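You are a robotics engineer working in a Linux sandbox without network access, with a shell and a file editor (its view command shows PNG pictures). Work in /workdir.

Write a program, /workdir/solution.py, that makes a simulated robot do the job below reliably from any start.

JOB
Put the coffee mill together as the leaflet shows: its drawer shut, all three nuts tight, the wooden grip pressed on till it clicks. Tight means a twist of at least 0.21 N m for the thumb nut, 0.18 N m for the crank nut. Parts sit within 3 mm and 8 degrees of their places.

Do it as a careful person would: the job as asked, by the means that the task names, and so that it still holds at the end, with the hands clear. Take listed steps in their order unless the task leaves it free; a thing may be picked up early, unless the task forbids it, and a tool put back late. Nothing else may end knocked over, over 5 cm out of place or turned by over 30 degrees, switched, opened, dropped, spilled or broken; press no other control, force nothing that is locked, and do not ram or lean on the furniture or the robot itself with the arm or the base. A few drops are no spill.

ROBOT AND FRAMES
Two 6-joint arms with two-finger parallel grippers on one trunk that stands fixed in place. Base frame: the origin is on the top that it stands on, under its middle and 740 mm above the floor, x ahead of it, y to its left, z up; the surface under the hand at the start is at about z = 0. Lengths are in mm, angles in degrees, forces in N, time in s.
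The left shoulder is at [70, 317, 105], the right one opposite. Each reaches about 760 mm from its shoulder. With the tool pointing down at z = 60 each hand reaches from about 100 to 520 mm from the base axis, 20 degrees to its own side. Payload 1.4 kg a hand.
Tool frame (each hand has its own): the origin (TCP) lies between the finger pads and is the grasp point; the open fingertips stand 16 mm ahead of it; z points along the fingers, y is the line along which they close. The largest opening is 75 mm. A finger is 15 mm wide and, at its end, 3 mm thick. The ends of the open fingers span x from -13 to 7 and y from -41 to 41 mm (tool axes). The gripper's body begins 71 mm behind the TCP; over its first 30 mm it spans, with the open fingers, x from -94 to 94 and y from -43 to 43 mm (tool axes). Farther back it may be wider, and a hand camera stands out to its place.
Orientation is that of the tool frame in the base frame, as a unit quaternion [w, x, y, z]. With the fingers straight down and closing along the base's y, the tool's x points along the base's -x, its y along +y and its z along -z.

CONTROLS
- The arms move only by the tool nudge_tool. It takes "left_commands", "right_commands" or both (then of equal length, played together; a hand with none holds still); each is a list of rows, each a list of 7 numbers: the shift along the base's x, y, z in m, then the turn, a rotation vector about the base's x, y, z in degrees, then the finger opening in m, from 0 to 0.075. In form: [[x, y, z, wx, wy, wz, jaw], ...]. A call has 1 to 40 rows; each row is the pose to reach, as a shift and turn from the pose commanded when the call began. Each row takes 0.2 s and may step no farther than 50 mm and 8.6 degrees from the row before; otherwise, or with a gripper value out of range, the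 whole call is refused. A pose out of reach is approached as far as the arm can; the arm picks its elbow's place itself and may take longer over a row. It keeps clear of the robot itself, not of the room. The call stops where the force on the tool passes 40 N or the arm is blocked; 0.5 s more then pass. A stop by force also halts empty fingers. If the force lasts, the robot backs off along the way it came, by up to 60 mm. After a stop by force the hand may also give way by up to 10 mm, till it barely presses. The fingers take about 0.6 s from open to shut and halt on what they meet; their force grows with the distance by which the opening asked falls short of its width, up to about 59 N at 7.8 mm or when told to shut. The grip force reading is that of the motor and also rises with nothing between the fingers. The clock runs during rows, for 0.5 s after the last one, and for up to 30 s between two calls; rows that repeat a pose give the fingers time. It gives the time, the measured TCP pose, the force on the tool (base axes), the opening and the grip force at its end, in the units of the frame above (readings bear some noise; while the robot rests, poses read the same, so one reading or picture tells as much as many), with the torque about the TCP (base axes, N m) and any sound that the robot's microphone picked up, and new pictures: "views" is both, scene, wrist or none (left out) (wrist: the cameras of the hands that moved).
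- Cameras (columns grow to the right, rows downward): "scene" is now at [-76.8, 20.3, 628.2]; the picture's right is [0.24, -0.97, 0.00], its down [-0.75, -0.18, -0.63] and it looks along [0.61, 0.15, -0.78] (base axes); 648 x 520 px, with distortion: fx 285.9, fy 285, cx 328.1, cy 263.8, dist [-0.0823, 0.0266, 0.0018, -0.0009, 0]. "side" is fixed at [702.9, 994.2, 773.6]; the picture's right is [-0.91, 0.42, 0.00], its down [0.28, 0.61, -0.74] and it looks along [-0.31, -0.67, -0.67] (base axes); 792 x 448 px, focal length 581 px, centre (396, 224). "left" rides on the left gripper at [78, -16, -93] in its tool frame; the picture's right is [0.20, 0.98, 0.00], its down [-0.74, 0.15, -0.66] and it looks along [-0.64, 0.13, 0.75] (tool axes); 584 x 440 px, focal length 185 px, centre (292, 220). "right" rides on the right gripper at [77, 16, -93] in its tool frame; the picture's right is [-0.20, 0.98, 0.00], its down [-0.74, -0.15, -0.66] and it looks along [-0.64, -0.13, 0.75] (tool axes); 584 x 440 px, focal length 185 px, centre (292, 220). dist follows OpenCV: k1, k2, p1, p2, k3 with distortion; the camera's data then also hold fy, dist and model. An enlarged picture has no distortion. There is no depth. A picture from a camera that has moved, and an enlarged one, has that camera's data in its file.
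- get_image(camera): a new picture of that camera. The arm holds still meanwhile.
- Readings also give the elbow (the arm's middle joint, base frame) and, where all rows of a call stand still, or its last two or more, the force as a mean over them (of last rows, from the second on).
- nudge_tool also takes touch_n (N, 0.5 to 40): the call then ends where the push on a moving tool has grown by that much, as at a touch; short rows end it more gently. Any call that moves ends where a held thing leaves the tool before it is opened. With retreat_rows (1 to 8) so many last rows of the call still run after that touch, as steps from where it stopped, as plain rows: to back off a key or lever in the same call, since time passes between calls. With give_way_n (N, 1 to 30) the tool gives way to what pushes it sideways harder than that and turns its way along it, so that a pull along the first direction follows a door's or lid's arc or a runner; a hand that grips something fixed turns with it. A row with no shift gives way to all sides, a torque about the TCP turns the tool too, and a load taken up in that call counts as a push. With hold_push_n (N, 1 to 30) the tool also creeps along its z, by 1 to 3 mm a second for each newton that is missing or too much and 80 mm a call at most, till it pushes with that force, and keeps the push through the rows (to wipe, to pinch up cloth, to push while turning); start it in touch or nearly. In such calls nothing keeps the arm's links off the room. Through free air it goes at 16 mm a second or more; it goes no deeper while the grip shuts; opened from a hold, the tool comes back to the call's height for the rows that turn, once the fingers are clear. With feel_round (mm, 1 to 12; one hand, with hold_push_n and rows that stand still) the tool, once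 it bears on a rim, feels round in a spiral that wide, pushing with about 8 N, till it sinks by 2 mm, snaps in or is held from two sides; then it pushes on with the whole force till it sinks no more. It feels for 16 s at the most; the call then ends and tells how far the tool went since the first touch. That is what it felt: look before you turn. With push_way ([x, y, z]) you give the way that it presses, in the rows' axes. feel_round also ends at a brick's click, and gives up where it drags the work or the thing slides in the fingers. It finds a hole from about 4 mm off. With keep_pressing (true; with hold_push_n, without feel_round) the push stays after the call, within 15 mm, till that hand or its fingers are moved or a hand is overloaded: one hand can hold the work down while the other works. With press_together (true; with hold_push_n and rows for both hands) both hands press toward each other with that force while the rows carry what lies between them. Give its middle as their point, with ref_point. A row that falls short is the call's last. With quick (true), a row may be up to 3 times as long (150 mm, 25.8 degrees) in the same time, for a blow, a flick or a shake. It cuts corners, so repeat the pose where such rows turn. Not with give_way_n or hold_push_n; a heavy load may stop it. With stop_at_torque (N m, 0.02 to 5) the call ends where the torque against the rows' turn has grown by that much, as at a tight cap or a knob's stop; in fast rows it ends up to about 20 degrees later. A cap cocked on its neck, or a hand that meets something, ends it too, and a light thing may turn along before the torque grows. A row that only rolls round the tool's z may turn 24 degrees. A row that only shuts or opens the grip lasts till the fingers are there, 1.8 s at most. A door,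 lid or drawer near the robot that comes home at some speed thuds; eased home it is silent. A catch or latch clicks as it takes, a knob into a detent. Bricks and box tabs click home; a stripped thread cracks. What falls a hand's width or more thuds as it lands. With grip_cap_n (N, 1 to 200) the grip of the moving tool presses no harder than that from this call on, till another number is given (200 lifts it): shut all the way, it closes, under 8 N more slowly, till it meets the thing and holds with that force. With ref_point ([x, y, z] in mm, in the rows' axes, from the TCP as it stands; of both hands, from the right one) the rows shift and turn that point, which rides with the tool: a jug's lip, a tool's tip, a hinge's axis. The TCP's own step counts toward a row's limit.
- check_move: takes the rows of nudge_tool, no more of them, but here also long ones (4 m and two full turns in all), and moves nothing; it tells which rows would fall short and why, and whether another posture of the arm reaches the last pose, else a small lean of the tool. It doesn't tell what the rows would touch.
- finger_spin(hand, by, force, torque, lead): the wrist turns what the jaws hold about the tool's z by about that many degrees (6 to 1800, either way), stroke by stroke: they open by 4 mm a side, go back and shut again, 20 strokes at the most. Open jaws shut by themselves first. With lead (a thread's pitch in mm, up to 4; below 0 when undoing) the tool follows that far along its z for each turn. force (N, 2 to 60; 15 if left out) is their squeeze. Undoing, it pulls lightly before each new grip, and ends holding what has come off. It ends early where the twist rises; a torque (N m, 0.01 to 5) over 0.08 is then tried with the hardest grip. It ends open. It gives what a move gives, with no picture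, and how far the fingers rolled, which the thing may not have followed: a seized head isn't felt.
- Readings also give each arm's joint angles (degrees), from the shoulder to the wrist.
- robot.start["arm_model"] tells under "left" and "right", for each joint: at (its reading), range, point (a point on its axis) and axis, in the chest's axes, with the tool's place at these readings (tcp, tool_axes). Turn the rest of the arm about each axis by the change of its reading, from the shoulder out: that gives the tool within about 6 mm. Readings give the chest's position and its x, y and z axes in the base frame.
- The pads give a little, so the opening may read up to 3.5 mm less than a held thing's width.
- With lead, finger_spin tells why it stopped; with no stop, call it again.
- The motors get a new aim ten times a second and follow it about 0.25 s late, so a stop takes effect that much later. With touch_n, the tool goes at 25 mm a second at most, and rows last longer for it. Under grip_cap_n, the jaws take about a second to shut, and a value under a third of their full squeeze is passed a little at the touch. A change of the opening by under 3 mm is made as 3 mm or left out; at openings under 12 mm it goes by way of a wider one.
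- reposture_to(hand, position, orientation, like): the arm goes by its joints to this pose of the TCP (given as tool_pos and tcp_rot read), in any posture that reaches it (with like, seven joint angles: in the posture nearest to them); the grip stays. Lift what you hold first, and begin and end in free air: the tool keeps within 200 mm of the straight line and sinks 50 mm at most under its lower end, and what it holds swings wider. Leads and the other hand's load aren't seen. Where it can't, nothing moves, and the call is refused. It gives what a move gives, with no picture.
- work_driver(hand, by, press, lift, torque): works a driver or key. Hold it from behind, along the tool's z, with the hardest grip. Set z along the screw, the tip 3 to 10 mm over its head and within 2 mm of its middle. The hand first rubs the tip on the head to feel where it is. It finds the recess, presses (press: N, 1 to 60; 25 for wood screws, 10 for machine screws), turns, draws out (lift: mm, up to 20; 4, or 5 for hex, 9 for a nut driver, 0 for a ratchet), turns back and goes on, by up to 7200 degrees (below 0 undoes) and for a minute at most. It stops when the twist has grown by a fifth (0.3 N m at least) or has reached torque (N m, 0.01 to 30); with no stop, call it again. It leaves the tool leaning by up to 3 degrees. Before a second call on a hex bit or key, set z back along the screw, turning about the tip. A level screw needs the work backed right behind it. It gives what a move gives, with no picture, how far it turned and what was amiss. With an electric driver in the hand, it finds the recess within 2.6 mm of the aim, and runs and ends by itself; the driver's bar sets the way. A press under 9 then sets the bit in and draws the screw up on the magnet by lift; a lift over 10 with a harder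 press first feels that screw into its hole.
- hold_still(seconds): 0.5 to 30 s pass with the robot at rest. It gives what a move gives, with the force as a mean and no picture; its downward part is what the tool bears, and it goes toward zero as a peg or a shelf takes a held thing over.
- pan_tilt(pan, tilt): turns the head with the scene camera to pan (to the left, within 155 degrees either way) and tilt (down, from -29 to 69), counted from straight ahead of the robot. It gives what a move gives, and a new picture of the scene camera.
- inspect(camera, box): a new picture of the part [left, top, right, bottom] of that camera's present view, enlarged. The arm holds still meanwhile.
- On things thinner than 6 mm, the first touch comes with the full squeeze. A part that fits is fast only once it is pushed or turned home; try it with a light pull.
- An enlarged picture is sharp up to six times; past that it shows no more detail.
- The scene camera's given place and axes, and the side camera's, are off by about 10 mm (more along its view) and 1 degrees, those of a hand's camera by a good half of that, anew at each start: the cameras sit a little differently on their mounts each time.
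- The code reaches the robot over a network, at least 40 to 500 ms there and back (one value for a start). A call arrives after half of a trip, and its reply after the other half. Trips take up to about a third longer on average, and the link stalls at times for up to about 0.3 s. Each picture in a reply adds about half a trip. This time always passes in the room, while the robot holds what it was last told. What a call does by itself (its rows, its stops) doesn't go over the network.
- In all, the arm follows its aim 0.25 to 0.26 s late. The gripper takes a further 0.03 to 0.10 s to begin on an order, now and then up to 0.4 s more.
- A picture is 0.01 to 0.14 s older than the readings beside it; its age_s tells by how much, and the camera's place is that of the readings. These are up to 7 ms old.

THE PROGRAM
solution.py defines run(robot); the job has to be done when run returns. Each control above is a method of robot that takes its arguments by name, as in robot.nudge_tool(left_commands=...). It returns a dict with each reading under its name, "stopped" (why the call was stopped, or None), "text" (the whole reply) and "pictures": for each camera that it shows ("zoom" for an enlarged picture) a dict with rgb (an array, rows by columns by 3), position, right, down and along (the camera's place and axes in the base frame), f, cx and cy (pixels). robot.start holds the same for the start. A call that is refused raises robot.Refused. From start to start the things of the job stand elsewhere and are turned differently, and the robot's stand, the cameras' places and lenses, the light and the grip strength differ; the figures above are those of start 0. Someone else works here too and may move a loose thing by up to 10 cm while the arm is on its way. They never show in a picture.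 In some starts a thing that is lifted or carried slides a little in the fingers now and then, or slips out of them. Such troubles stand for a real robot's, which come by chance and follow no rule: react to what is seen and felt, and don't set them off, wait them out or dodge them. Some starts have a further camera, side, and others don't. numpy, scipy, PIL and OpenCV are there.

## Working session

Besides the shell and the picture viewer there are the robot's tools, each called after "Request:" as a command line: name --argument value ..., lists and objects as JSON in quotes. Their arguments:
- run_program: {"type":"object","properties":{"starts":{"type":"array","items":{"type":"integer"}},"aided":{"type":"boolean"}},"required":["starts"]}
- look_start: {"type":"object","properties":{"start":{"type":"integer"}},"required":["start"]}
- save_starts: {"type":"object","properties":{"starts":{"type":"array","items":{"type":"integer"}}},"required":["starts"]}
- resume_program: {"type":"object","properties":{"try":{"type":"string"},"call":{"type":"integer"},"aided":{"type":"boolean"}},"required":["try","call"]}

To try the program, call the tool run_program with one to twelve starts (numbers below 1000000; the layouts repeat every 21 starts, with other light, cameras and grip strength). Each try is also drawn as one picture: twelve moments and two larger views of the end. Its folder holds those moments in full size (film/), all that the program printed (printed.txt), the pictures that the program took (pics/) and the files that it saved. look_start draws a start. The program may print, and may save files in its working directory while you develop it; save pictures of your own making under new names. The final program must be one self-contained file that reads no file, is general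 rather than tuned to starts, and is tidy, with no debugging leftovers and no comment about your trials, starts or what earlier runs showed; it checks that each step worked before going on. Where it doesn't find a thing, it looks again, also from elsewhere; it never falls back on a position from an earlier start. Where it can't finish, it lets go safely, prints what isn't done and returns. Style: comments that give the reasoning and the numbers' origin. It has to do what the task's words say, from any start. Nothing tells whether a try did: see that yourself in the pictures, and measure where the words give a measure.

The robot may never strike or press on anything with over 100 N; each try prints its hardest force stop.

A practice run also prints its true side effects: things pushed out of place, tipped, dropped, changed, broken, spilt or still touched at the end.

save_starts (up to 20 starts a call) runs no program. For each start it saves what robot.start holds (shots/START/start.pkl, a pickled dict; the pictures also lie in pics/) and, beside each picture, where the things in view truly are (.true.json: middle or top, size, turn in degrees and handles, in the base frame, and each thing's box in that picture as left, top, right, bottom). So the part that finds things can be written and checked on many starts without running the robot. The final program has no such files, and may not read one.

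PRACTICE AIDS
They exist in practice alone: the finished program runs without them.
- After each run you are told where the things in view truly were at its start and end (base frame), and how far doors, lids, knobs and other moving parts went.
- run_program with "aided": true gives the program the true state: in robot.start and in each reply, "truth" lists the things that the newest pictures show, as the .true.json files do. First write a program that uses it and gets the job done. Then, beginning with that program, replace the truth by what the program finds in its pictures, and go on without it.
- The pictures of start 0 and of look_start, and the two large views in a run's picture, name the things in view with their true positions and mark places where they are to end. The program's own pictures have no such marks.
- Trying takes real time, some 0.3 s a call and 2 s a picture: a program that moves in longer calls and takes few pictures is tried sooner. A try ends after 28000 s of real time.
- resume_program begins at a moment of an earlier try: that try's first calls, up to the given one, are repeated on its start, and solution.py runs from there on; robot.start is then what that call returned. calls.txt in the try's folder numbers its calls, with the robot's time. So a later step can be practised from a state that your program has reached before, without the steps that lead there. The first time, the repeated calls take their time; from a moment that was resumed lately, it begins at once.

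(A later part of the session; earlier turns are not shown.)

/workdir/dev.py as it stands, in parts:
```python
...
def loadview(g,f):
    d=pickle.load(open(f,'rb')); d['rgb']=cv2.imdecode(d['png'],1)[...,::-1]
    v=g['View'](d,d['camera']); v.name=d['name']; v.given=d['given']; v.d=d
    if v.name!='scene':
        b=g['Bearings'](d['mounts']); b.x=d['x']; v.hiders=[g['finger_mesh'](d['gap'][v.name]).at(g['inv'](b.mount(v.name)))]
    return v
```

View /workdir/tmp/a.png

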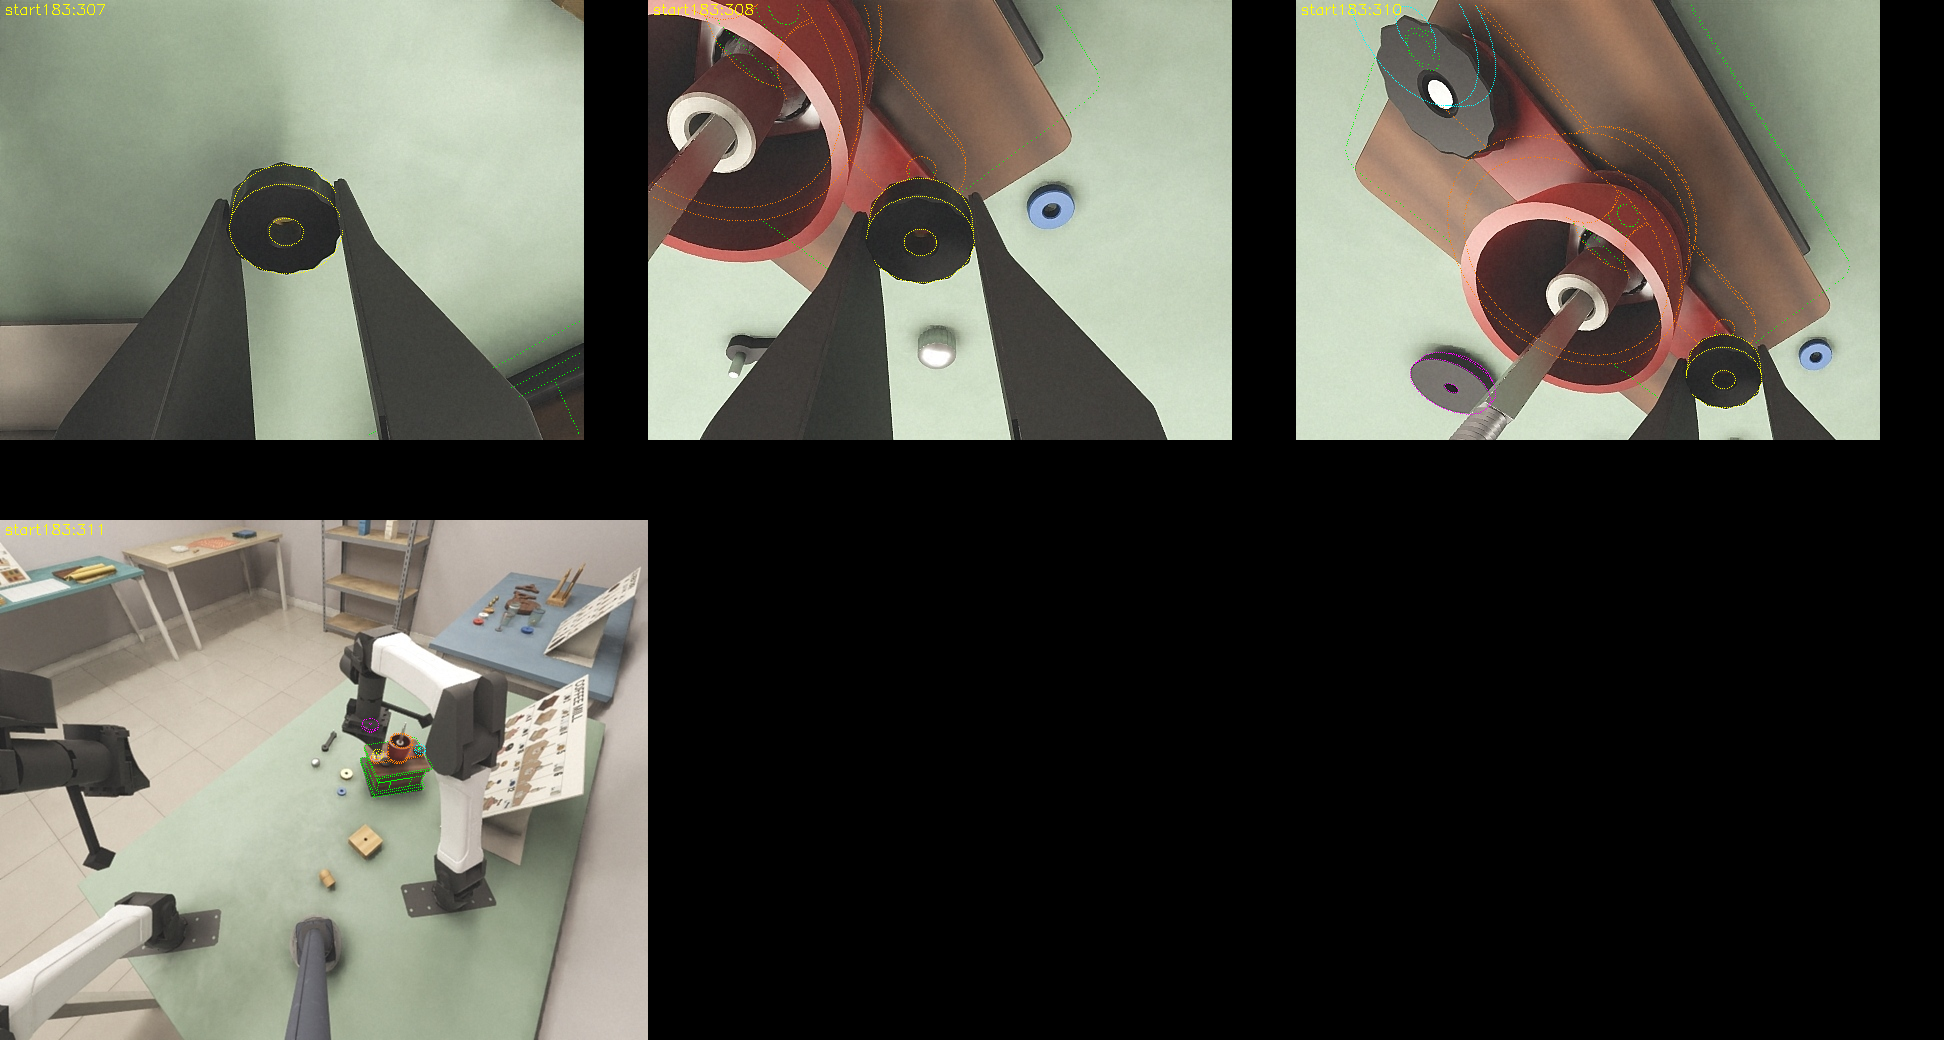

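```bash
cd /workdir; cat > tmp/q.py <<'E'
from tmp.fake import *
from dev import loadview
for i in (274,277,297,299,300,301,304,306,309,310,311,312):
    try: v=loadview(g,f'runs/055_start183/v{i:03d}.pkl')
    except Exception as e: print(i,e); continue
    t=[t for t in v.d['truth'] if 'case' in t['name'] or t['name']=='mill']
    b=[T for n,T in v.d['things'] if 'case' in n][0]
    print(i,v.name,[(x['name'],x['centre'],x['yaw']) for x in t],'believed',b[:2,3].round(1),round(g['yaw_of'](b),1))
E
./py tmp/q.py; grep -n "sight_case" runs/055_start183/log.txt | tail -22 | cut -c1-150; cat src/i_survey.py | sed -n '/def find_case/,$p'; cat src/e_bearings.py
```

```text
274 right [('mill case', [408.0, -268.0, 55.0], 98.0)] believed [ 399.7 -270.2] 97.8
277 scene [('mill case', [408.0, -268.0, 55.0], 98.0)] believed [ 399.5 -270.1] 97.8
297 left [('mill case', [408.0, -268.0, 55.0], 98.0)] believed [ 399.5 -270.1] 97.8
299 right [('mill case', [408.0, -268.0, 55.0], 98.0)] believed [ 399.5 -270.1] 97.8
300 scene [('mill case', [417.0, -259.0, 55.0], 94.0)] believed [ 399.5 -270.1] 97.8
301 scene [('mill case', [417.0, -259.0, 55.0], 94.0)] believed [ 399.5 -270.1] 97.8
304 right [('mill case', [417.0, -259.0, 55.0], 94.0)] believed [ 399.5 -270.1] 97.8
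306 right [('mill case', [417.0, -259.0, 55.0], 94.0)] believed [ 399.5 -270.1] 97.8
309 right [('mill case', [417.0, -259.0, 55.0], 94.0)] believed [ 399.5 -270.1] 97.8
310 right [('mill case', [417.0, -259.0, 55.0], 94.0)] believed [ 399.5 -270.1] 97.8
311 scene [('mill case', [417.0, -264.0, 55.0], 91.0)] believed [ 409.3 -269.2] 93.7
312 scene [('mill case', [417.0, -264.0, 55.0], 91.0)] believed [ 409.3 -269.2] 93.7
10:      sight_case v11 #24 right 0.5 => fit(0.78 n195 s1.7 [ 1.3  0.8  0.2  0.4 -0.3  0. ]) 
11:      sight_case v12 #26 right 0.5 => fit(0.84 n103 s2.3 [-1.  -1.8 -0.8 -0.5 -0.2  0. ]) 
12:      sight_case v13 #28 right 0.5 => fit(0.79 n362 s1.5 [-0.   0.6  0.   0.2 -0.   0.1]) 
13:      sight_case v14 #30 right 0.5 => fit(0.80 n223 s2.9 [-1.   0.7 -0.7 -0.2  0.1  0.3]) 
14:      sight_case v15 #33 left 0.6 => fit(0.84 n356 s0.2 [-0.1  0.1  0.1  0.   0.1 -0.1]) 
15:      sight_case v16 #35 left 0.5 => fit(0.69 n430 s2.6 [-2.7 -0.2 -2.2  0.2  0.2 -0.2]) 
16:      sight_case v17 #37 left 0.5 => fit(0.82 n162 s1.6 [-0.7  0.1  1.2 -0.  -0.  -0. ]) 
17:      sight_case v18 #39 scene => fit(0.72 n226 s0.6 [-0.1  0.2  0.4 -0.1 -0.  -0. ]) 
55:      sight_case v58 #93 right 0.5 => fit(0.98 n63 s2.0 [-1.  -0.1 -0.5 -0.   0.1  0.1]) 
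65:      sight_case v66 #112 right 0.5 => fit(0.76 n253 s1.7 [ 0.   0.4  0.5  0.1 -0.2 -0. ]) 
67:      sight_case v68 #119 right 0.5 => fit(0.71 n215 s2.3 [ 0.2 -0.7  0.7  0.1 -0.1 -0.1]) 
78:      sight_case v77 #130 right 0.5 => fit(0.81 n216 s2.4 [ 0.   1.5 -0.1  0.2  0.1  0.1]) 
79:      sight_case v78 #148 right 0.5 => fit(0.82 n235 s1.9 [-1.  -1.1  0.3  0.1  0.2 -0.8]) 
100:      sight_case v102 #192 right 0.5 => fit(0.72 n173 s1.7 [-0.1  0.8  0.4  0.  -0.1  0.1]) 
128:      sight_case v114 #266 right 0.5 => fit(0.83 n270 s1.2 [ 0.6  0.  -0.1  0.  -0.1 -0. ]) 
154:      sight_case v153 #334 right 0.5 => fit(0.89 n78 s1.5 [-0.1 -0.6 -0.2  0.   0.  -0.2]) 
185:      sight_case v201 #419 right 0.5 => fit(0.90 n128 s1.0 [-0.1  0.5 -0.1  0.1 -0.   0.2]) 
209:      sight_case v239 #484 right 0.5 => fit(0.90 n76 s1.6 [ 0.2  1.  -0.2  0.1 -0.   0.1]) 
232:      sight_case v264 #532 right 0.5 => fit(0.92 n66 s1.6 [ 0.2  0.9  0.4  0.1 -0.   0.1]) 
248:      sight_case v274 #559 right 0.5 => fit(0.67 n385 s1.0 [-0.4  0.  -0.  -0.1 -0.   0.1]) 
330:      sight_case v309 #761 right 0.5 => None 
331:      sight_case v310 #762 right 0.5 => fit(0.76 n169 s1.2 [-0.2  0.1 -0.3  0.   0.1  0. ]) 
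    def find_case(self, name):
        """Sight the case, which may have been nudged or even moved."""
        for shift, turn, least in ((0.3, 0.2, 0.45), (4, 3, 0.5), (35, 10, 0.55)):
            before = self.bearings.P.copy()
            self.bearings.loosen_case(shift, turn)
            if self.sight_case(name, least):
                return True
            self.bearings.P = before
        return False

    def check_things(self):
        """Someone else works here too: see that no bare table shows where a thing was, and find what has gone."""
        view = self.look("scene")
        bare = Colours(view, self.table_tints["scene"]).like("table")
        for thing in [thing for thing in self.things if thing.loose or thing.kind in (CASE, BLOCK)]:
            points, paints, shown = patches(view, thing.kind.mesh, thing.T, self.others_than(thing, near=thing.middle), 80)
            at = view.project(apply(thing.T, points[shown & (paints != "mirror")]))
            at = at[view.sample(at, view.blind) == 0]
            if len(at) < 12 or view.sample(at, bare).mean() < (0.1 if thing.kind is CASE else 0.25 if thing.kind.radius > 25 else 0.5):
                continue
            if thing.kind is CASE:
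                self.find_case("scene")
                continue
            seen = thing.loose and self.sight_loose(thing, "scene")
            if seen:
                self.lay(thing, *seen)
            else:
                self.forget(thing)
        if self.missing():
            self.search("scene", toppled=True)
        if self.missing() or self.glimpsed():
            self.park()
            self.find_all(toppled=True)

    def look_round(self, kind, *others):
        """Find one big thing, if need be with the head turned; others are taken along."""
        pan, tilt = self.robot.start["head pan, tilt"]
        self.search("scene", (kind, *others))
        for aside, up in ((20, 8), (-20, 8), (45, 0), (-45, 0), (0, 20)):
            if kind in self.missing():
                self.turn_head(pan + aside, tilt - up)
                self.search("scene", (kind,))
                self.turn_head(pan, tilt)
        if kind in self.missing():
            raise Trouble(f"the {kind.name} isn't in sight")

    def survey(self):
        for arm in self.arms.values():
            if not self.things and arm.T[2, 3] < 240:
                arm.line(shifted(arm.T, 20 * Z))
                arm.follow([arm.true_q, solve_arm(arm.side, parked(arm.side, arm.q[0]))], rest=1)
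            for jaw in (45, 75):
                arm.grip(jaw)
                self.sight_fingers(arm)
        self.look_round(LEAFLET, CASE)
        self.park()
        self.look_round(CASE, BLOCK)
        self.sight_case("scene")
        for arm in sorted(self.arms.values(), key=lambda arm: norm(ARM_FOOT[arm.side] - self.the(CASE).middle)):
            self.calibrate(arm)
            self.park(arm)
        # The scene camera's place is better known now, so what it saw is looked at anew.
        self.sight_case("scene")
        leaflet = self.the(LEAFLET)
        self.things, self.table, self.refuted = [self.the(CASE)], None, []
        self.search("scene", (LEAFLET,))
        if LEAFLET in self.missing():
            self.things.append(leaflet)
        self.find_all()


# --------------------------------------------------------------------------------------
# Calibration. The readings come from the motors, and the cameras sit a little off their
# given places. One Kalman filter learns all of that from pictures of the case and fingers.
# --------------------------------------------------------------------------------------

def gravity_torques(side, q):
    """Rough torques (N m) of the arm's own weight; the joints bend in proportion."""
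    shoulder, elbow, wrist, cross, T = arm_points(side, q)
    places = np.array([(shoulder + elbow) / 2, (elbow + wrist) / 2, (wrist + cross) / 2, apply(T, (-40, 0, -100))])
    weights = vec(1.2, 0.9, 0.45, 0.9) * 9.81e-3
    pitch_axis = rz(q[0])[:, 1]
    joints = ((shoulder, pitch_axis), (elbow, pitch_axis), (wrist, pitch_axis), (cross, T[:3, :3] @ along(-q[5])), (cross, T[:3, 2]))
    torques = np.zeros(6)
    for k, (point, axis) in enumerate(joints):
        moment = weights[min(k, 3):] @ (places[min(k, 3):] - point)
        torques[k + 1] = moment[0] * axis[1] - moment[1] * axis[0]
    return torques


def offset_pose(six):
    return pose(six[:3], rot(six[3:]))


def difference(A, B, pivot):
    """The step (shift, turn about the pivot) that takes B to A."""
    M = A @ inv(B)
    return np.r_[apply(M, pivot) - pivot, rotvec(M)]


class Viewpoint:
    """A camera's pose, with the readings from which it follows."""

    def __init__(self, name, given, bearings):
        self.name, self.given, self.camera = name, given, bearings.camera(name, given)


class Bearings:
    """The filter's state: for each arm 6 joint offsets, 6 sags and 6 numbers of its camera's
    mount; 6 for the scene camera; and the case's x, y and yaw, which serves as the landmark."""

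    ARM = {"left": 0, "right": 18}
    SCENE, PLACE = np.arange(36, 42), np.arange(42, 45)

    def __init__(self, mounts):
        self.mounts = mounts
        # The spreads are those that the robot's description gives. The sag (degrees per N m)
        # shows in the wrist's small motors; 0.45 was measured on its pitch.
        mean = np.r_[np.zeros(6), 0, 0, 0, 0.45, 0.35, 0, np.zeros(6)]
        arm = np.r_[1.2, 1.0, 1.0, 1.3, 1.8, 3.0, 0, 0.08, 0.1, 0.1, 0.25, 0.2, 4, 4, 9, 0.4, 0.4, 0.4]
        self.x = np.r_[mean, mean, np.zeros(9)]
        self.P = np.diag(np.r_[arm, arm, 8, 8, 16, 0.8, 0.8, 0.8, 0, 0, 0] ** 2)

    def bend(self, side, q, x=None):
        own = (self.x if x is None else x)[self.ARM[side]:]
        return own[:6] + own[6:12] * gravity_torques(side, q)

    def tool(self, side, q, x=None):
        """Where the tool truly is when the joints read q."""
        return forward(side, q + self.bend(side, q, x))

    def reading_for(self, side, true_q):
        return true_q - self.bend(side, true_q - self.bend(side, true_q))

    def mount(self, side, x=None):
        first = self.ARM[side] + 12
        return self.mounts[side] @ offset_pose((self.x if x is None else x)[first:first + 6])

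    def camera(self, name, given, x=None):
        """A camera's true pose; `given` is the scene camera's given pose, or an arm's joints."""
        if name == "scene":
            return given @ offset_pose((self.x if x is None else x)[self.SCENE])
        return self.tool(name, given, x) @ self.mount(name, x)

    def case(self, x=None):
        return flat(*(self.x if x is None else x)[self.PLACE])

    def forget_case(self, T, shift, turn):
        """The case has moved, to about T."""
        self.x[self.PLACE] = T[0, 3], T[1, 3], yaw_of(T)
        self.P[self.PLACE], self.P[:, self.PLACE] = 0, 0
        self.loosen_case(shift, turn)

    def loosen_case(self, shift, turn):
        self.P[self.PLACE, self.PLACE] += vec(shift, shift, turn) ** 2

    def seeming(self, view, placed, pivot):
        """Where a thing at placed(x) should seem to be in this view, and how that changes with x."""
        def seems(x):
            return view.camera @ inv(self.camera(view.name, view.given, x)) @ placed(x)

        T = seems(self.x)
        own = self.SCENE if view.name == "scene" else self.ARM[view.name] + np.arange(18)
        H = np.zeros((6, len(self.x)))
        for k in np.r_[own, self.PLACE]:
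            H[:, k] = difference(seems(self.x + 0.01 * np.eye(len(self.x))[k]), T, pivot) / 0.01
        return T, H

    def doubt(self, view, placed, pivot):
        """Covariance of where a thing at placed(x) may seem to be."""
        H = self.seeming(view, placed, pivot)[1]
        return H @ self.P @ H.T + self.jitter(view, pivot)

    @staticmethod
    def jitter(view, pivot):
        """What the filter can't explain: 0.3 mm and 0.1 degrees of the camera's pose in each picture."""
        lever = np.eye(6)
        lever[:3, 3:] = np.cross(np.eye(3), pivot - view.camera[:3, 3]).T * np.pi / 180
        return lever @ spread(0.3, 0.1) @ lever.T

    def learn(self, view, mesh, placed, others=(), noise=None, least=0.5):
        """Fit a mesh where placed(x) has it and take the result in. Gives the fit, or None."""
        pivot = apply(placed(self.x), mesh.points.mean(0))
        noise = self.jitter(view, pivot) if noise is None else noise
        before = self.x.copy()
        for round_ in range(3):
            T, H = self.seeming(view, placed, pivot)
            S = H @ self.P @ H.T + noise
            if round_ == 0:
                fit = locate(view, mesh, T, S, pivot, others, tries=4, restarts=24)
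            else:
                fit = refine([view], mesh, T, S, pivot, others)
            if fit.cover < least or fit.count < 60 or fit.strain > 7:
                self.x = before
                return None
            gain = self.P @ H.T @ np.linalg.inv(S)
            self.x = self.x + gain @ fit.step
            # A long step isn't linear, so it is taken again from where it led.
            if norm(fit.step[:3]) * norm(fit.step[3:]) < 4:
                break
        self.P = self.P - gain @ (S - fit.covariance) @ gain.T
        return fit
```

```bash
cd /workdir; cat src/k_plan.py | sed -n 1,135p; grep -h "sight_case" runs/04[6-9]_*/log.txt runs/05*_*/log.txt | awk '{k=($0 ~ /None/)?"none":"fit"; c[$4" "$5" "k]++} END{for(i in c) print i,c[i]}' | sort
```

```text
# --------------------------------------------------------------------------------------
# Planning: which arm, which grasp, from which side; and what has to make way first.
# --------------------------------------------------------------------------------------

class Way:
    """One way to do something. `goal` is the pose of the thing to which the grasp applies;
    `balls` is the room that the arm needs, and `blockers` are the loose things in it. The tool's
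    pose at the work is `tool`; the `tight` poses lie so near the robot that they may be barred,
    and if the way is `cramped` they likely are."""

    def __init__(self, side, grasp, goal, score, balls, blockers, tool=None, tight=(), leeway=30.0):
        self.side, self.grasp, self.goal, self.tool, self.tight = side, grasp, goal, tool, list(tight)
        self.score, self.balls, self.blockers, self.leeway, self.cramped = score, balls, blockers, leeway, leeway < 3
        self.extra = self.helper = self.turn = None


def ranked(ways):
    return sorted(filter(None, ways), key=lambda way: -way.score)


def best(ways):
    return next(iter(ranked(ways)), None)


class Judge:
    """Rates runs of tool poses. Fixed things rule a run out; loose ones only cost, since they can be moved.
    `mill` stands for the case and its parts, when the question is about another place or stage."""

    def __init__(self, bench, skip=(), mill=None):
        things = [thing for thing in bench.things if thing not in skip and not thing.holder]
        fixed = [thing.blocks() for thing in things if not thing.loose and (mill is None or thing.seat is None and thing.kind is not CASE)]
        self.rooms = {side: Room(side, bench.bearings, fixed + (mill or []), None, bench.surroundings()) for side in SIDES}
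        loose = [(thing, block) for thing in things if thing.loose for block in thing.blocks()]
        self.shunned = bench.shunned
        self.owners, self.blocks = [thing for thing, _ in loose], np.reshape([block for _, block in loose], (-1, 9))

    def in_the_way(self, balls):
        """The loose things within 5 mm of these balls, and the clearance of the rest."""
        near = np.nonzero(blocks_near(self.blocks, balls))[0]
        gaps = gaps_to(self.blocks[near], balls).min(0)
        return list(dict.fromkeys(self.owners[k] for k in near[gaps < 5])), gaps[gaps >= 5].min(initial=99)

    def rate(self, side, grasp, goal, poses, gap=None, load=None, margin=2):
        """The way through these poses, or None. A load counts at the first of them."""
        joints = []
        for T in poses:
            q = solve_arm(side, T)
            if q is None or (q < JOINT_LOW + 1).any() or (q > JOINT_HIGH - 1).any():
                return None
            joints.append(q)
        cost = grasp.cost + sum(cost for name, P, cost in self.shunned if name == side and any(
            norm(P[:3, 3] - T[:3, 3]) < 25 and apart(P, T)[1] < 10 for T in poses))
        if cost == math.inf:
            return None
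        room, swept, clear = self.rooms[side], [], 12.0
        for q in joints:
            swept.append(room.balls(q, grasp.opening if gap is None else gap, None if swept else load))
            gaps = room.gaps(q, swept[-1])
            # The fingers have to come close; only the rest of the arm earns by its clearance.
            clear = min(clear, gaps[:FINGERS.start].min(), gaps[FINGERS.stop:].min())
            if clear < margin or gaps[FINGERS].min() < -0.5:
                return None
        crowding, leeway = [room.crowding(balls) for balls in swept], min(map(room.leeway, joints, swept))
        swept, joints = np.vstack(swept), np.array(joints)
        blockers, rest = self.in_the_way(swept)
        spare = min((joints - JOINT_LOW).min(), (JOINT_HIGH - joints).min(), 20)
        cost += 0.15 * max(crowding) + 1.5 * max(10 - leeway, 0) + 20 * len(blockers)
        score = min(clear, rest) + 0.4 * spare - 0.03 * np.abs(joints[0, 4:]).sum() - cost
        return Way(side, grasp, goal, score, swept, blockers, poses[0], itertools.compress(poses, crowding), leeway)

    def picks(self, kind, T, side, grasp):
        """The ways to take a thing at T with this arm and grasp, best first."""
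        if norm(T[:2, 3] - ARM_FOOT[side][:2]) > 860:
            return []
        ways = []
        for turn in likes(kind, T):
            tool = T @ turn @ grasp.tool
            poses = [tool, backed_off(tool, 40)] + [shifted(tool, 40 * Z)] * (kind is SPINDLE)
            ways.append(self.rate(side, grasp, T @ turn, poses))
        return ranked(ways)

    def holds(self, kind, T, grasps):
        """The best way for each arm and each of these grasps."""
        return ranked(way for side in SIDES for grasp in grasps for way in self.picks(kind, T, side, grasp)[:1])


def moving_grasps(thing):
    """The grasps with which a thing can be put elsewhere."""
    return righting_grasps(thing.kind, thing.kind.stance(thing.T)) if thing.toppled else GRASPS[thing.kind] + SHIFTS.get(thing.kind, [])


def longest_arc(ways):
    """The longest unbroken run among ways that go once round, 10 degrees apart; 120 degrees are enough."""
    runs = [list(itertools.takewhile(bool, (ways + ways)[k:k + 13])) for k in range(len(ways))]
    return max(runs, key=lambda run: (len(run), sum(way.score for way in run)))


class Planner(Survey):
    def fitting_ways(self, kind, C, seats=None, crank=0.0):
        """For each arm and grasp, the best way to put a part on."""
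        fitting, judge = FITTINGS[kind], Judge(self, mill=mill_blocks(C, kind, crank))
        seats = seats or [seat_of(kind, crank) @ turn for turn in likes(kind)]
        heights = [fitting.hover - fitting.seat, fitting.gates[-1] - fitting.seat, fitting.release - fitting.seat]
        return ranked(best(judge.rate(side, grasp, seat, [shifted(C @ seat @ grasp.tool, h * Z) for h in heights], grasp.width + 10) for seat in seats)
                      for side in SIDES for grasp in GRASPS[kind])

    def facings(self, kind, C, side, grasp, judge, stud=0.0):
        """The ways to hold a nut, from all sides in the order in which it is turned."""
        fitting = FITTINGS[kind]
        seats = [seat_of(kind, stud=stud) @ flat(0, 0, -turn) for turn in range(0, 360, 10)]
        return [judge.rate(side, grasp, seat, [shifted(C @ seat @ grasp.tool, h * Z) for h in (0, fitting.release - fitting.seat + 4)], grasp.width + 10)
                for seat in seats]

    def stroke_way(self, kind, C, judge, arc):
        """The way to put a nut on in the middle of an arc and to turn it through that; `extra` is its span."""
        if len(arc) < 5:
            return None
        span, grasp, fitting = 10 * (len(arc) - 1), arc[0].grasp, FITTINGS[kind]
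        goal = arc[0].goal @ flat(0, 0, -span / 2)
        way = judge.rate(arc[0].side, grasp, goal, [shifted(C @ goal @ grasp.tool, (fitting.hover - fitting.seat) * Z)], grasp.width + 10)
        if way:
            way.extra, way.score = span, np.mean([each.score for each in arc]) + span / 6
            way.tool, way.tight = arc[len(arc) // 2].tool, way.tight + arc[0].tight + arc[-1].tight
            way.balls = np.vstack([way.balls] + [each.balls for each in arc[::2]])
            way.blockers = judge.in_the_way(way.balls)[0]
        return way

    def thumb_nut_ways(self, C, stud):
        judge = Judge(self, mill=mill_blocks(C, THUMB_NUT))
        return ranked(self.stroke_way(THUMB_NUT, C, judge, longest_arc(self.facings(THUMB_NUT, C, side, grasp, judge, stud)))
                      for side in SIDES for grasp in GRASPS[THUMB_NUT])

    def crank_grasp_ways(self, C, crank, grasps, before):
left 0.5 fit 340
left 0.5 none 135
left 0.6 fit 24
left 0.6 none 56
right 0.5 fit 196
right 0.5 none 64
right 0.6 fit 23
right 0.6 none 31
scene 0.5 fit 114
scene => fit 48
```

```bash
cd /workdir; sed -n '/def lanes/,/def put_aside_way/p' src/k_plan.py; sed -n '/^def link_balls/,/^def /p;/^class Room/,/def path/p' src/f_room.py; grep -n "^733\|^#733\|^ *733" runs/055_start183/calls.txt | cut -c1-300; grep -c "was blocked" runs/04[6-9]_*/log.txt runs/05*_*/log.txt | grep -v ":0"
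```

```text
    def lanes(self, thing, judge):
        """The straight slides that get a thing away from the robot, the leaflet or the case, best first.
        Each is given with its worth, which is mostly how well the thing can be picked up at its end."""
        fixed, lanes = np.vstack([judge.rooms["left"].solids, judge.rooms["left"].column]), []
        for direction, length in itertools.product(map(along, range(0, 360, 20)), (40, 70)):
            lane = np.array([(*(thing.middle + share * direction)[:2], 14, thing.kind.radius) for share in np.linspace(0, length, 8)])
            rooms = gaps_to(fixed, lane).min(1)
            if rooms[-1] > rooms[0] + 6 and rooms.min() > rooms[0] - 2 and self.on_table(lane[-1]) > 40:
                hold = best(judge.holds(thing.kind, shifted(thing.T, length * direction), moving_grasps(thing)))
                worth = (hold.score if hold else -40) + (rooms[-1] - rooms[0] - length) / 6 - length / 15 - 20 * len(judge.in_the_way(lane[1:])[0])
                lanes.append((worth, length * direction, lane[1:]))
        return sorted(lanes, key=lambda lane: -lane[0])

    def slide_ways(self, thing):
        """A thing that lies too near something to be gripped is slid out by `extra` with the shut fingers.
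        They hook into its hole, or push at its foot so that it doesn't tip; the hand may stand any way."""
        judge, own, hand, ways = Judge(self, [thing]), thing.blocks(), hand_balls(0, vec(78, 0, -93)), []

        def hooks(R, direction):
            """A corner has to get 1.4 mm into the hole, and its face that pulls must be steep or it rides up."""
            points = TIP_EDGES @ R.T
            lowest = points[points[:, 2].argmin()]
            inside = points[points[:, 2] < lowest[2] + 1.4] - lowest
            middle = vec(*(inside.min(0) + inside.max(0))[:2] / 2, 0)
            if thing.toppled or cdist(inside[:, :2], [middle[:2]]).max() > 4.2 or (inside @ direction).max() > 1.6:
                return []
            aside = middle - (middle @ direction) * direction
            return [pose(apply(thing.T, hole) + (radius - 2.5) * direction - aside - 3 * Z - lowest, R) for hole, radius in HOOKS.get(thing.kind, ())]

        def pushes(R, direction):
            """The hand comes down just behind the thing, and what meets it first has to be low enough."""
            placed = np.c_[(hand[:, :3] - FINGER_TIP) @ R.T, hand[:, 3]]
            tip = vec(*thing.middle[:2], 3 + R[2] @ FINGER_TIP - (TIP_CORNERS @ R[2]).min())
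            placed = placed[placed[:, 2] - placed[:, 3] + tip[2] < own[:, 8].max() + 3]
            for back in range(round(thing.kind.radius / 2), round(thing.kind.radius) + 20, 2):
                balls = placed + (*(tip - back * direction), 0)
                gaps = gaps_to(own, balls).min(1)
                if gaps.min() > 3:
                    low = min(balls[gaps.argmin(), 2], own[:, 8].max()) < max(1.1 * thing.kind.radius, 11)
                    ahead = gaps_to(own, balls + (*5 * direction, 0)).min() < gaps.min() - 4
                    return [pose(tip - back * direction - R @ FINGER_TIP, R)] if low and ahead else []
            return []

        for rank, (worth, slide, lane) in enumerate(self.lanes(thing, judge)):
            if rank >= 3 and not all(way.cramped for way in ways):
                break
            for facing, lean, roll in itertools.product(range(0, 360, 20), (12, 25, 35, 48, 62), range(0, 360, 30)):
                R = tool_rot(facing, lean) @ rz(roll)
                for side, tool in itertools.product(SIDES, hooks(R, unit(slide)) + pushes(R, unit(slide))):
                    end = shifted(tool, slide + 4 * unit(slide))
                    tipping = 12 * (apply(tool, FINGER_TIP)[2] > 1.4 * thing.kind.radius)
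                    way = judge.rate(side, Grasp(0, inv(thing.T) @ tool, tipping, 0), thing.T, [tool, backed_off(tool, 30), end, backed_off(end, 30)])
                    if way:
                        way.extra, way.balls, way.score = end[:3, 3] - tool[:3, 3], np.vstack([way.balls, lane]), way.score + worth
                        way.blockers = judge.in_the_way(way.balls)[0]
                        ways.append(way)
        return ranked(ways)

    def swing_way(self, crank, turn, grasps, before):
        """The hold that takes the crank farthest through a turn; `extra` is the tool's poses on the way."""
        C, ways = self.bearings.case(), []
        marks = np.linspace(0, turn, math.ceil(abs(turn) / 12) + 1)[1:]
        judges = [Judge(self, mill=mill_blocks(C, before, crank + mark)) for mark in marks]
        for start, share in itertools.product(self.crank_grasp_ways(C, crank, grasps, before)[:40], (0, 0.7)):
            way = Way(start.side, start.grasp, start.goal, start.score, start.balls, [], start.tool, start.tight)
            way.extra = []
            for mark, judge in zip(marks, judges):
                # The pin turns between the pads, so the hand needn't turn all the way with the crank.
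                P = C @ seat_of(CRANK, crank + mark)
                tool = turned(P @ start.grasp.tool, (share - 1) * mark * Z, apply(P, (CRANK_THROW, 0, 0)))
                step = judge.rate(start.side, start.grasp, P, [tool, tool @ pose((0, 0, -30))], 40)
                if not step or step.blockers:
                    break
                way.extra.append(tool)
                way.tight += step.tight[:1]
                way.score, way.balls, way.turn = way.score + 10, np.vstack([way.balls, step.balls]), mark
            ways += [way] * bool(way.extra)
        return best(ways)
def link_balls(side, q):
    """Balls of the upper arm, forearm and wrist, with 8 mm to spare; and the tool's pose."""
    shoulder, elbow, wrist, cross, T = arm_points(side, q)
    knee = elbow + rz(q[0]) @ ry(q[1] + q[2]) @ vec(FOREARM[0], 0, 55)
    steps = np.linspace(0, 1, 5)[:, None]
    centres = np.vstack([shoulder + (0.2 + 0.8 * steps) * (elbow - shoulder), knee + steps * (wrist - knee), (wrist + cross) / 2, cross])
    return np.c_[centres, [50] * 5 + [42] * 5 + [45, 45]], T


def placed_blocks(blocks, T):
class Room:
    """What one arm has to keep clear of, and paths through it."""

    def __init__(self, side, bearings, blocks, other_arm, limits=()):
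        self.side, self.bearings, self.camera, self.other_arm = side, bearings, bearings.mount(side)[:3, 3], other_arm
        feet = [flat(*ARM_FOOT[name][:2]) for name in (side, SIDES[side == "left"])]
        own, other = (placed_blocks(FOOT, foot) for foot in feet)
        self.column, self.solids = own[:1], np.vstack([placed_blocks(POLE, np.eye(4)), own[1:], other, *blocks])
        self.robot = np.vstack([self.solids[:len(POLE)], own, other, placed_blocks([post(75, 0, 400)], feet[1])])
        self.guarded = np.vstack([placed_blocks(GUARDED_POLE, np.eye(4)), placed_blocks(GUARDED_FOOT, feet[0]),
                                  placed_blocks(GUARDED_FOOT + GUARDED_SHOULDER, feet[1])])
        self.limits = np.vstack([np.empty((0, 9)), *limits])        # the wall and the like, which the upper arm can't reach
        self.barred, self._hands = (), {}                           # joint angles that the controller has turned down

    def balls(self, q, gap, load=None):
        """The arm at these true joint angles; `load` is balls in the tool frame."""
        if gap not in self._hands:
            self._hands[gap] = hand_balls(gap, self.camera)
        hand = self._hands[gap] if load is None else np.vstack([self._hands[gap], load])
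        links, T = link_balls(self.side, q)
        return np.vstack([links, np.c_[apply(T, hand[:, :3]), hand[:, 3]]])

    def gaps(self, q, balls):
        """The clearance of each ball."""
        links, hand = balls[:FINGERS.start], balls[FINGERS.start:]
        gaps = balls[:, 2] - balls[:, 3]
        # With the wrist over its own column, the controller no longer knows which way to swing.
        own = min(gaps_to(self.column, hand).min() - 3, self.leeway(q, balls) + 4, least_gap(hand[-40:], links[:4]),
                  ((links[[9, 11], :2] - ARM_FOOT[self.side][:2]) @ along(q[0])[:2]).min() - 50)
        # The controller itself keeps the arm off the robot, so a third of the margin does there.
        gaps[0] = min(gaps[0], 3 * own, gaps_to(self.limits, balls[4:]).min(initial=999), *(swept(q, p) / 4 for p in self.barred))
        if self.other_arm is not None:
            # It wants up to 45 mm between the arms, and the usual margin of 18 then leaves 55.
            gaps[0] = min(gaps[0], 0.4 * (least_gap(balls[::2], self.other_arm) - 10))
        near = blocks_near(self.solids, balls)
        return np.minimum(gaps, gaps_to(self.solids[near], balls).min(1)) if near.any() else gaps

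    def leeway(self, q, balls):
        """How far the hand is from where the controller stops it, up to 30 mm. That goes by the readings."""
        hand = balls[FINGERS.start:FINGERS.stop + len(BODY_BALLS) + 8]
        if gaps_to(self.guarded, hand[::3]).min() > 60:
            return 30.0
        misread = forward(self.side, q - self.bearings.bend(self.side, q)) @ inv(forward(self.side, q))
        gaps = gaps_to(self.guarded, np.c_[apply(misread, hand[:, :3]), hand[:, 3]]).min(1) - 18.5
        return min(gaps[:2 * len(FINGER_BALLS)].min(), gaps.min() + 4, 30.0)        # the body's balls have room to spare

    def crowding(self, balls):
        """By how much the arm comes within 55 mm of the robot, where the controller may refuse to go."""
        return max(55 - gaps_to(self.robot, balls[5::2]).min(), 0)

    def at_joints(self, q, gap, load=None):
        return float(self.gaps(q, self.balls(q, gap, load)).min())

    def at(self, T, gap, load=None):
        """The clearance at a tool pose; -99 if it is out of reach."""
        q = solve_arm(self.side, T)
        return -99.0 if q is None or (q < JOINT_LOW).any() or (q > JOINT_HIGH).any() else self.at_joints(q, gap, load)

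    def free_share(self, a, b, gap, load, margin):
        """How much of the straight run between two sets of joint angles keeps the margin."""
        travel, done, good = swept(a, b), 0.0, 0.0
        while done < travel:
            clear = self.at_joints(a + (b - a) * done / travel, gap, load)
            if clear < margin:
                return good / travel
            good = done
            done += max(6.0, min(clear, 60) - margin / 2)
        return 1.0

    def path(self, a, b, gap, load=None, margin=18):
733:733 1247.0 s nudge_tool
runs/055_start183/log.txt:2
```

```bash
cd /workdir; grep -n "^#73[0-3] \|^73[0-3] " -A0 runs/055_start183/replies.txt | cut -c1-1500 | head; sed -n 1,76p src/x_dev.py | head -80; cat tmp/rv.py
```

```text
730:#730 1240.9 [2185] nudge_tool [6] ["right joints allow a turn about the tool's z of: [90.0, -10.0]"] ('right', [150.6, -319.0, 28.6], [0.0, -0.9, 1.4], 0.0, 46.2, [6.4, 4.9, 0.0, 136.3, 69.7, 108.0, 32.1])
731:#731 1242.2 [2186] nudge_tool [2] ["right joints allow a turn about the tool's z of: [90.0, -10.0]"] ('right', [151.4, -318.8, 28.6], [-0.2, 1.2, -0.6], 0.0, 45.7, [6.5, 5.0, 0.0, 136.1, 69.8, 108.0, 32.2])
732:#732 1244.3 [2188] nudge_tool [6] ["right joints allow a turn about the tool's z of: [90.0, -10.0]"] ('right', [151.1, -318.5, 21.0], [0.7, -0.1, 1.2], 0.0, 45.7, [6.5, 6.3, 0.0, 137.0, 67.7, 108.0, 32.3])
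733:#733 1247.0 [2195] nudge_tool [11] ["right joints allow a turn about the tool's z of: [80.0, -170.0]", 'the right forearm leant on something, up to 23 N', 'stops so far: 1', 'stopped in row 10 (right hand): the arm was blocked (forearm on something outside); the commanded pose is now the measured one'] ('right', [154.0, -294.9, 33.9], [-1.7, -1.5, 0.6], 0.0, 46.0, [12.8, 10.2, 0.0, 132.1, 74.2, 104.7, 38.0])


# ---- development only ----
import pickle, os, traceback
np.set_printoptions(precision=1,suppress=True,linewidth=220)
_LOG=open('log.txt','a')
_CALLS=open('replies.txt','a')
def log(*a):
    print(*a,file=_LOG,flush=True)
def truth_things(t):
    t=t['things'] if isinstance(t,dict) else t
    out={}
    for x in t: out[x['name']+('2' if x['name'] in out else '')]=x
    return out
TRUTH={}; _T0=time.time()
class Spy:
    def __init__(s,robot):
        s._r=robot; s.start=robot.start; s.Refused=robot.Refused; s.n=0; s.calls=0; s.clock=0; s.truth=robot.start.get('truth'); s.last=robot.start
        if s.truth: TRUTH.update(truth_things(s.truth))
    def __getattr__(s,name):
        f=getattr(s._r,name)
        def call(**k):
            r=f(**k); s.calls+=1; s.clock=r.get('clock',s.clock)
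            if 'left_tool_pos' in r: s.last=r
            if r.get('truth'): s.truth=r['truth']; TRUTH.update(truth_things(s.truth))
            extra=[l for l in r['text'].split('\n') if not l.startswith(('left_','right_','chest','clock','head pan','truth'))] if name not in('inspect','get_image') else []
            side='left' if 'left_commands' in k else 'right' if 'right_commands' in k else None
            print('#%d %.1f [%.0f] %s'%(s.calls,s.clock,time.time()-_T0,name),[len(v) if isinstance(v,list) else v for v in k.values()],[l[:400] for l in extra],
                  side and name!='check_move' and (side,r[side+'_tool_pos'],r[side+'_force'],r[side+'_finger_gap'],r[side+'_grasp_force'],r[side+'_joint angles']),file=_CALLS,flush=True)
            if r.get('stopped') or name!='check_move' and any(w in r['text'] for w in ('sound','heard','click','thud','crack','reach')): log('   !! #%d %.0fs %s'%(s.calls,s.clock,name),r.get('stopped'),[e[:200] for e in extra])
            return r
        return call
_look=Rig.look
def _look2(self,name,points=None,around=0.0):
    v=_look(self,name,points,around); s=self.robot; v.n=s.n
    d=dict(f=v.f,cx=v.centre[0]+.5,cy=v.centre[1]+.5,camera=v.camera,name=name,given=v.given,x=self.bearings.x.copy(),P=self.bearings.P.astype(np.float32),mounts=self.bearings.mounts,truth=s.truth,call=s.calls,
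           q={k:a.q for k,a in self.arms.items()},gap={k:a.gap for k,a in self.arms.items()},T={k:a.T for k,a in self.arms.items()},
           things=[(t.kind.name,t.T) for t in getattr(self,'things',[])],
           png=cv2.imencode('.jpg',v.rgb[...,::-1],[cv2.IMWRITE_JPEG_QUALITY,97])[1])
    pickle.dump(d,open('v%03d.pkl'%s.n,'wb')); s.n+=1
    return v
Rig.look=_look2
NAMES={'mill case':(CASE,(0,8)),'grounds drawer':(DRAWER,(0,-33.5)),'outer burr':(BURR,(0,0)),'steel spindle':(SPINDLE,(0,0)),'thrust washer':(WASHER,(0,0)),'cone burr':(CONE,(0,0)),'spindle sleeve':(SLEEVE,(0,0)),'red hopper':(HOPPER,(0,0)),'hopper cover':(COVER,(0,0)),'notched grind ring':(GRIND_RING,(0,0)),'lock ring':(LOCK_RING,(0,0)),'crank arm':(CRANK,(-34.5,0)),'thumb nut':(THUMB_NUT,(0,0)),'thumb nut2':(THUMB_NUT,(0,0)),'crank nut':(CRANK_NUT,(0,0)),'wooden crank grip':(GRIP,(0,0))}
def true_pose(n,t=None):
    t=t or TRUTH[n]; k,off=NAMES[n]
    return flat(*t['centre'][:2],t['yaw'],t['foot_top_z'][0])@pose((*off,0))
def truth_of(b,thing):
    """the true pose of a thing in the true case's frame, from the newest picture"""
    c=[(norm(vec(*x['centre'])-thing.middle),x) for x in b.robot.truth or [] if x['name'] in NAMES and NAMES[x['name']][0] is thing.kind]
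    if not c or 'mill case' not in TRUTH: return ''
    x=min(c,key=lambda c:c[0])[1]; T=inv(true_pose('mill case'))@true_pose(x['name'],x)
    return 'TRUE %s yaw %.0f tilt %s'%(T[:3,3],yaw_of(T),x['tilt'])
def _d(x):
    if isinstance(x,Thing): return x.kind.name
    if isinstance(x,Kind): return x.name
    if isinstance(x,Arm): return x.side
    if isinstance(x,Way): return 'way(%s lean %.0f w%.0f score %.0f extra %s blk %s)'%(x.side,math.degrees(math.acos(np.clip(-x.grasp.tool[2,2],-1,1))),x.grasp.width,x.score,x.extra if np.isscalar(x.extra) else '',[t.kind.name for t in x.blockers])
    if isinstance(x,Fit): return 'fit(%.2f n%d s%.1f %s)'%(x.cover,x.count,x.strain,x.step)
    if isinstance(x,np.ndarray) and x.size==3: return str(x)
    if isinstance(x,tuple): return ' '.join(map(_d,x)).strip()
    if isinstance(x,(str,bool,type(None))): return str(x)
    if isinstance(x,(int,float)): return '%.1f'%x
    return ''
def _at(b): return '#%d %.0fs'%(b.robot.calls,b.robot.clock)
def _after(cls,name):
    f=getattr(cls,name)
    def w(self,*a,**k):
        r=f(self,*a,**k); t=next((x for x in a if isinstance(x,Thing)),None) or next((x.held for x in a if isinstance(x,Arm)),None)
        log('      %s v%d #%d'%(name,self.robot.n-1,self.robot.calls),_d(a),'=>',_d(r),truth_of(self,t) if t and name in('sight_seated','sight_tilt') else ''); return r
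    setattr(cls,name,w)
def _before(cls,name):
    f=getattr(cls,name)
    def w(self,*a,**k):
        log('  >',name,_at(self),'cpu %.0f'%time.process_time(),_d(a)); return f(self,*a,**k)
    setattr(cls,name,w)
for _n in ('sight_case','sight_fingers','sight_loose','sight_seated','sight_held','sight_tilt','sight_spindle'): _after(Bench,_n)
from tmp.fake import *
def bench(f):
    """a Mill around a saved view"""
    v=dev.loadview(g,f); d=v.d; b=Mill.__new__(Mill); b.robot=None; b.refuted=[]; b.spindle_drawn=True; b.shunned=[]; b.table=None; b.bearings=Bearings(d['mounts']); b.bearings.x=d['x'].copy(); b.bearings.P=d['P'].astype(float)
    b.arms={s:Arm(s,b) for s in SIDES}
    for s,a in b.arms.items(): a.q=d['q'][s]; a.gap=d['gap'][s]
    K={k.name:k for k in g.values() if isinstance(k,Kind)}; b.things=[Thing(K[n],T,b) for n,T in d['things']]
    run=os.path.dirname(f); b.table_tints={}
    for n in ('scene','left','right'):
        class W: rgb=cv2.imread(f'{run}/pics/000_{n}.png')[...,::-1]
        b.table_tints[n]=table_tint(W)
    b.blank_arms(v); b.look=lambda *a,**k:v; b.given=lambda n:v.given
    return b,v
```

```bash
cd /workdir; ./py tmp/sv.py 2 1.4 1.0 hopper,case,spindle 055_start183:300,299; sed -n '/^def arm_points/,/^def /p' src/a_geom.py; grep -n "FOREARM\|^UPPER" src/a_geom.py | head
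```

```text
def arm_points(side, q):
    """Shoulder, elbow, wrist, the wrist's crossing point, and the tool's pose."""
    R = rz(q[0])
    shoulder = ARM_FOOT[side] + R[:, 0] * SHOULDER_OUT
    elbow = shoulder + R @ ry(q[1])[:, 2] * UPPER_ARM
    wrist = elbow + R @ ry(q[1] + q[2]) @ FOREARM
    R = R @ ry(q[1] + q[2] + q[3])
    cross = wrist + R[:, 2] * WRIST
    R = R @ rx(q[4]) @ rz(q[5])
    return shoulder, elbow, wrist, cross, pose(cross + R @ HAND, R)


def forward(side, q):
131:SHOULDER_OUT, UPPER_ARM, FOREARM, WRIST = 20.0, 264.0, vec(-60, 0, 245), 74.0
133:FOREARM_LENGTH = norm(FOREARM)
134:FOREARM_BEND = math.degrees(math.atan2(-FOREARM[0], FOREARM[2]))
135:# The elbow is straight at FOREARM_BEND. It is kept 15 degrees short of that, which leaves 4 mm
137:JOINT_LOW = vec(-144, -84, FOREARM_BEND + 15, -84, -80, -114)
156:    wrist = elbow + R @ ry(q[1] + q[2]) @ FOREARM
177:    cosine = (out ** 2 + up ** 2 - UPPER_ARM ** 2 - FOREARM_LENGTH ** 2) / (2 * UPPER_ARM * FOREARM_LENGTH)
181:    shoulder = math.atan2(out, up) - math.atan2(FOREARM_LENGTH * math.sin(bend), UPPER_ARM + FOREARM_LENGTH * cosine)
182:    shoulder, elbow = math.degrees(shoulder), math.degrees(bend) + FOREARM_BEND
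```

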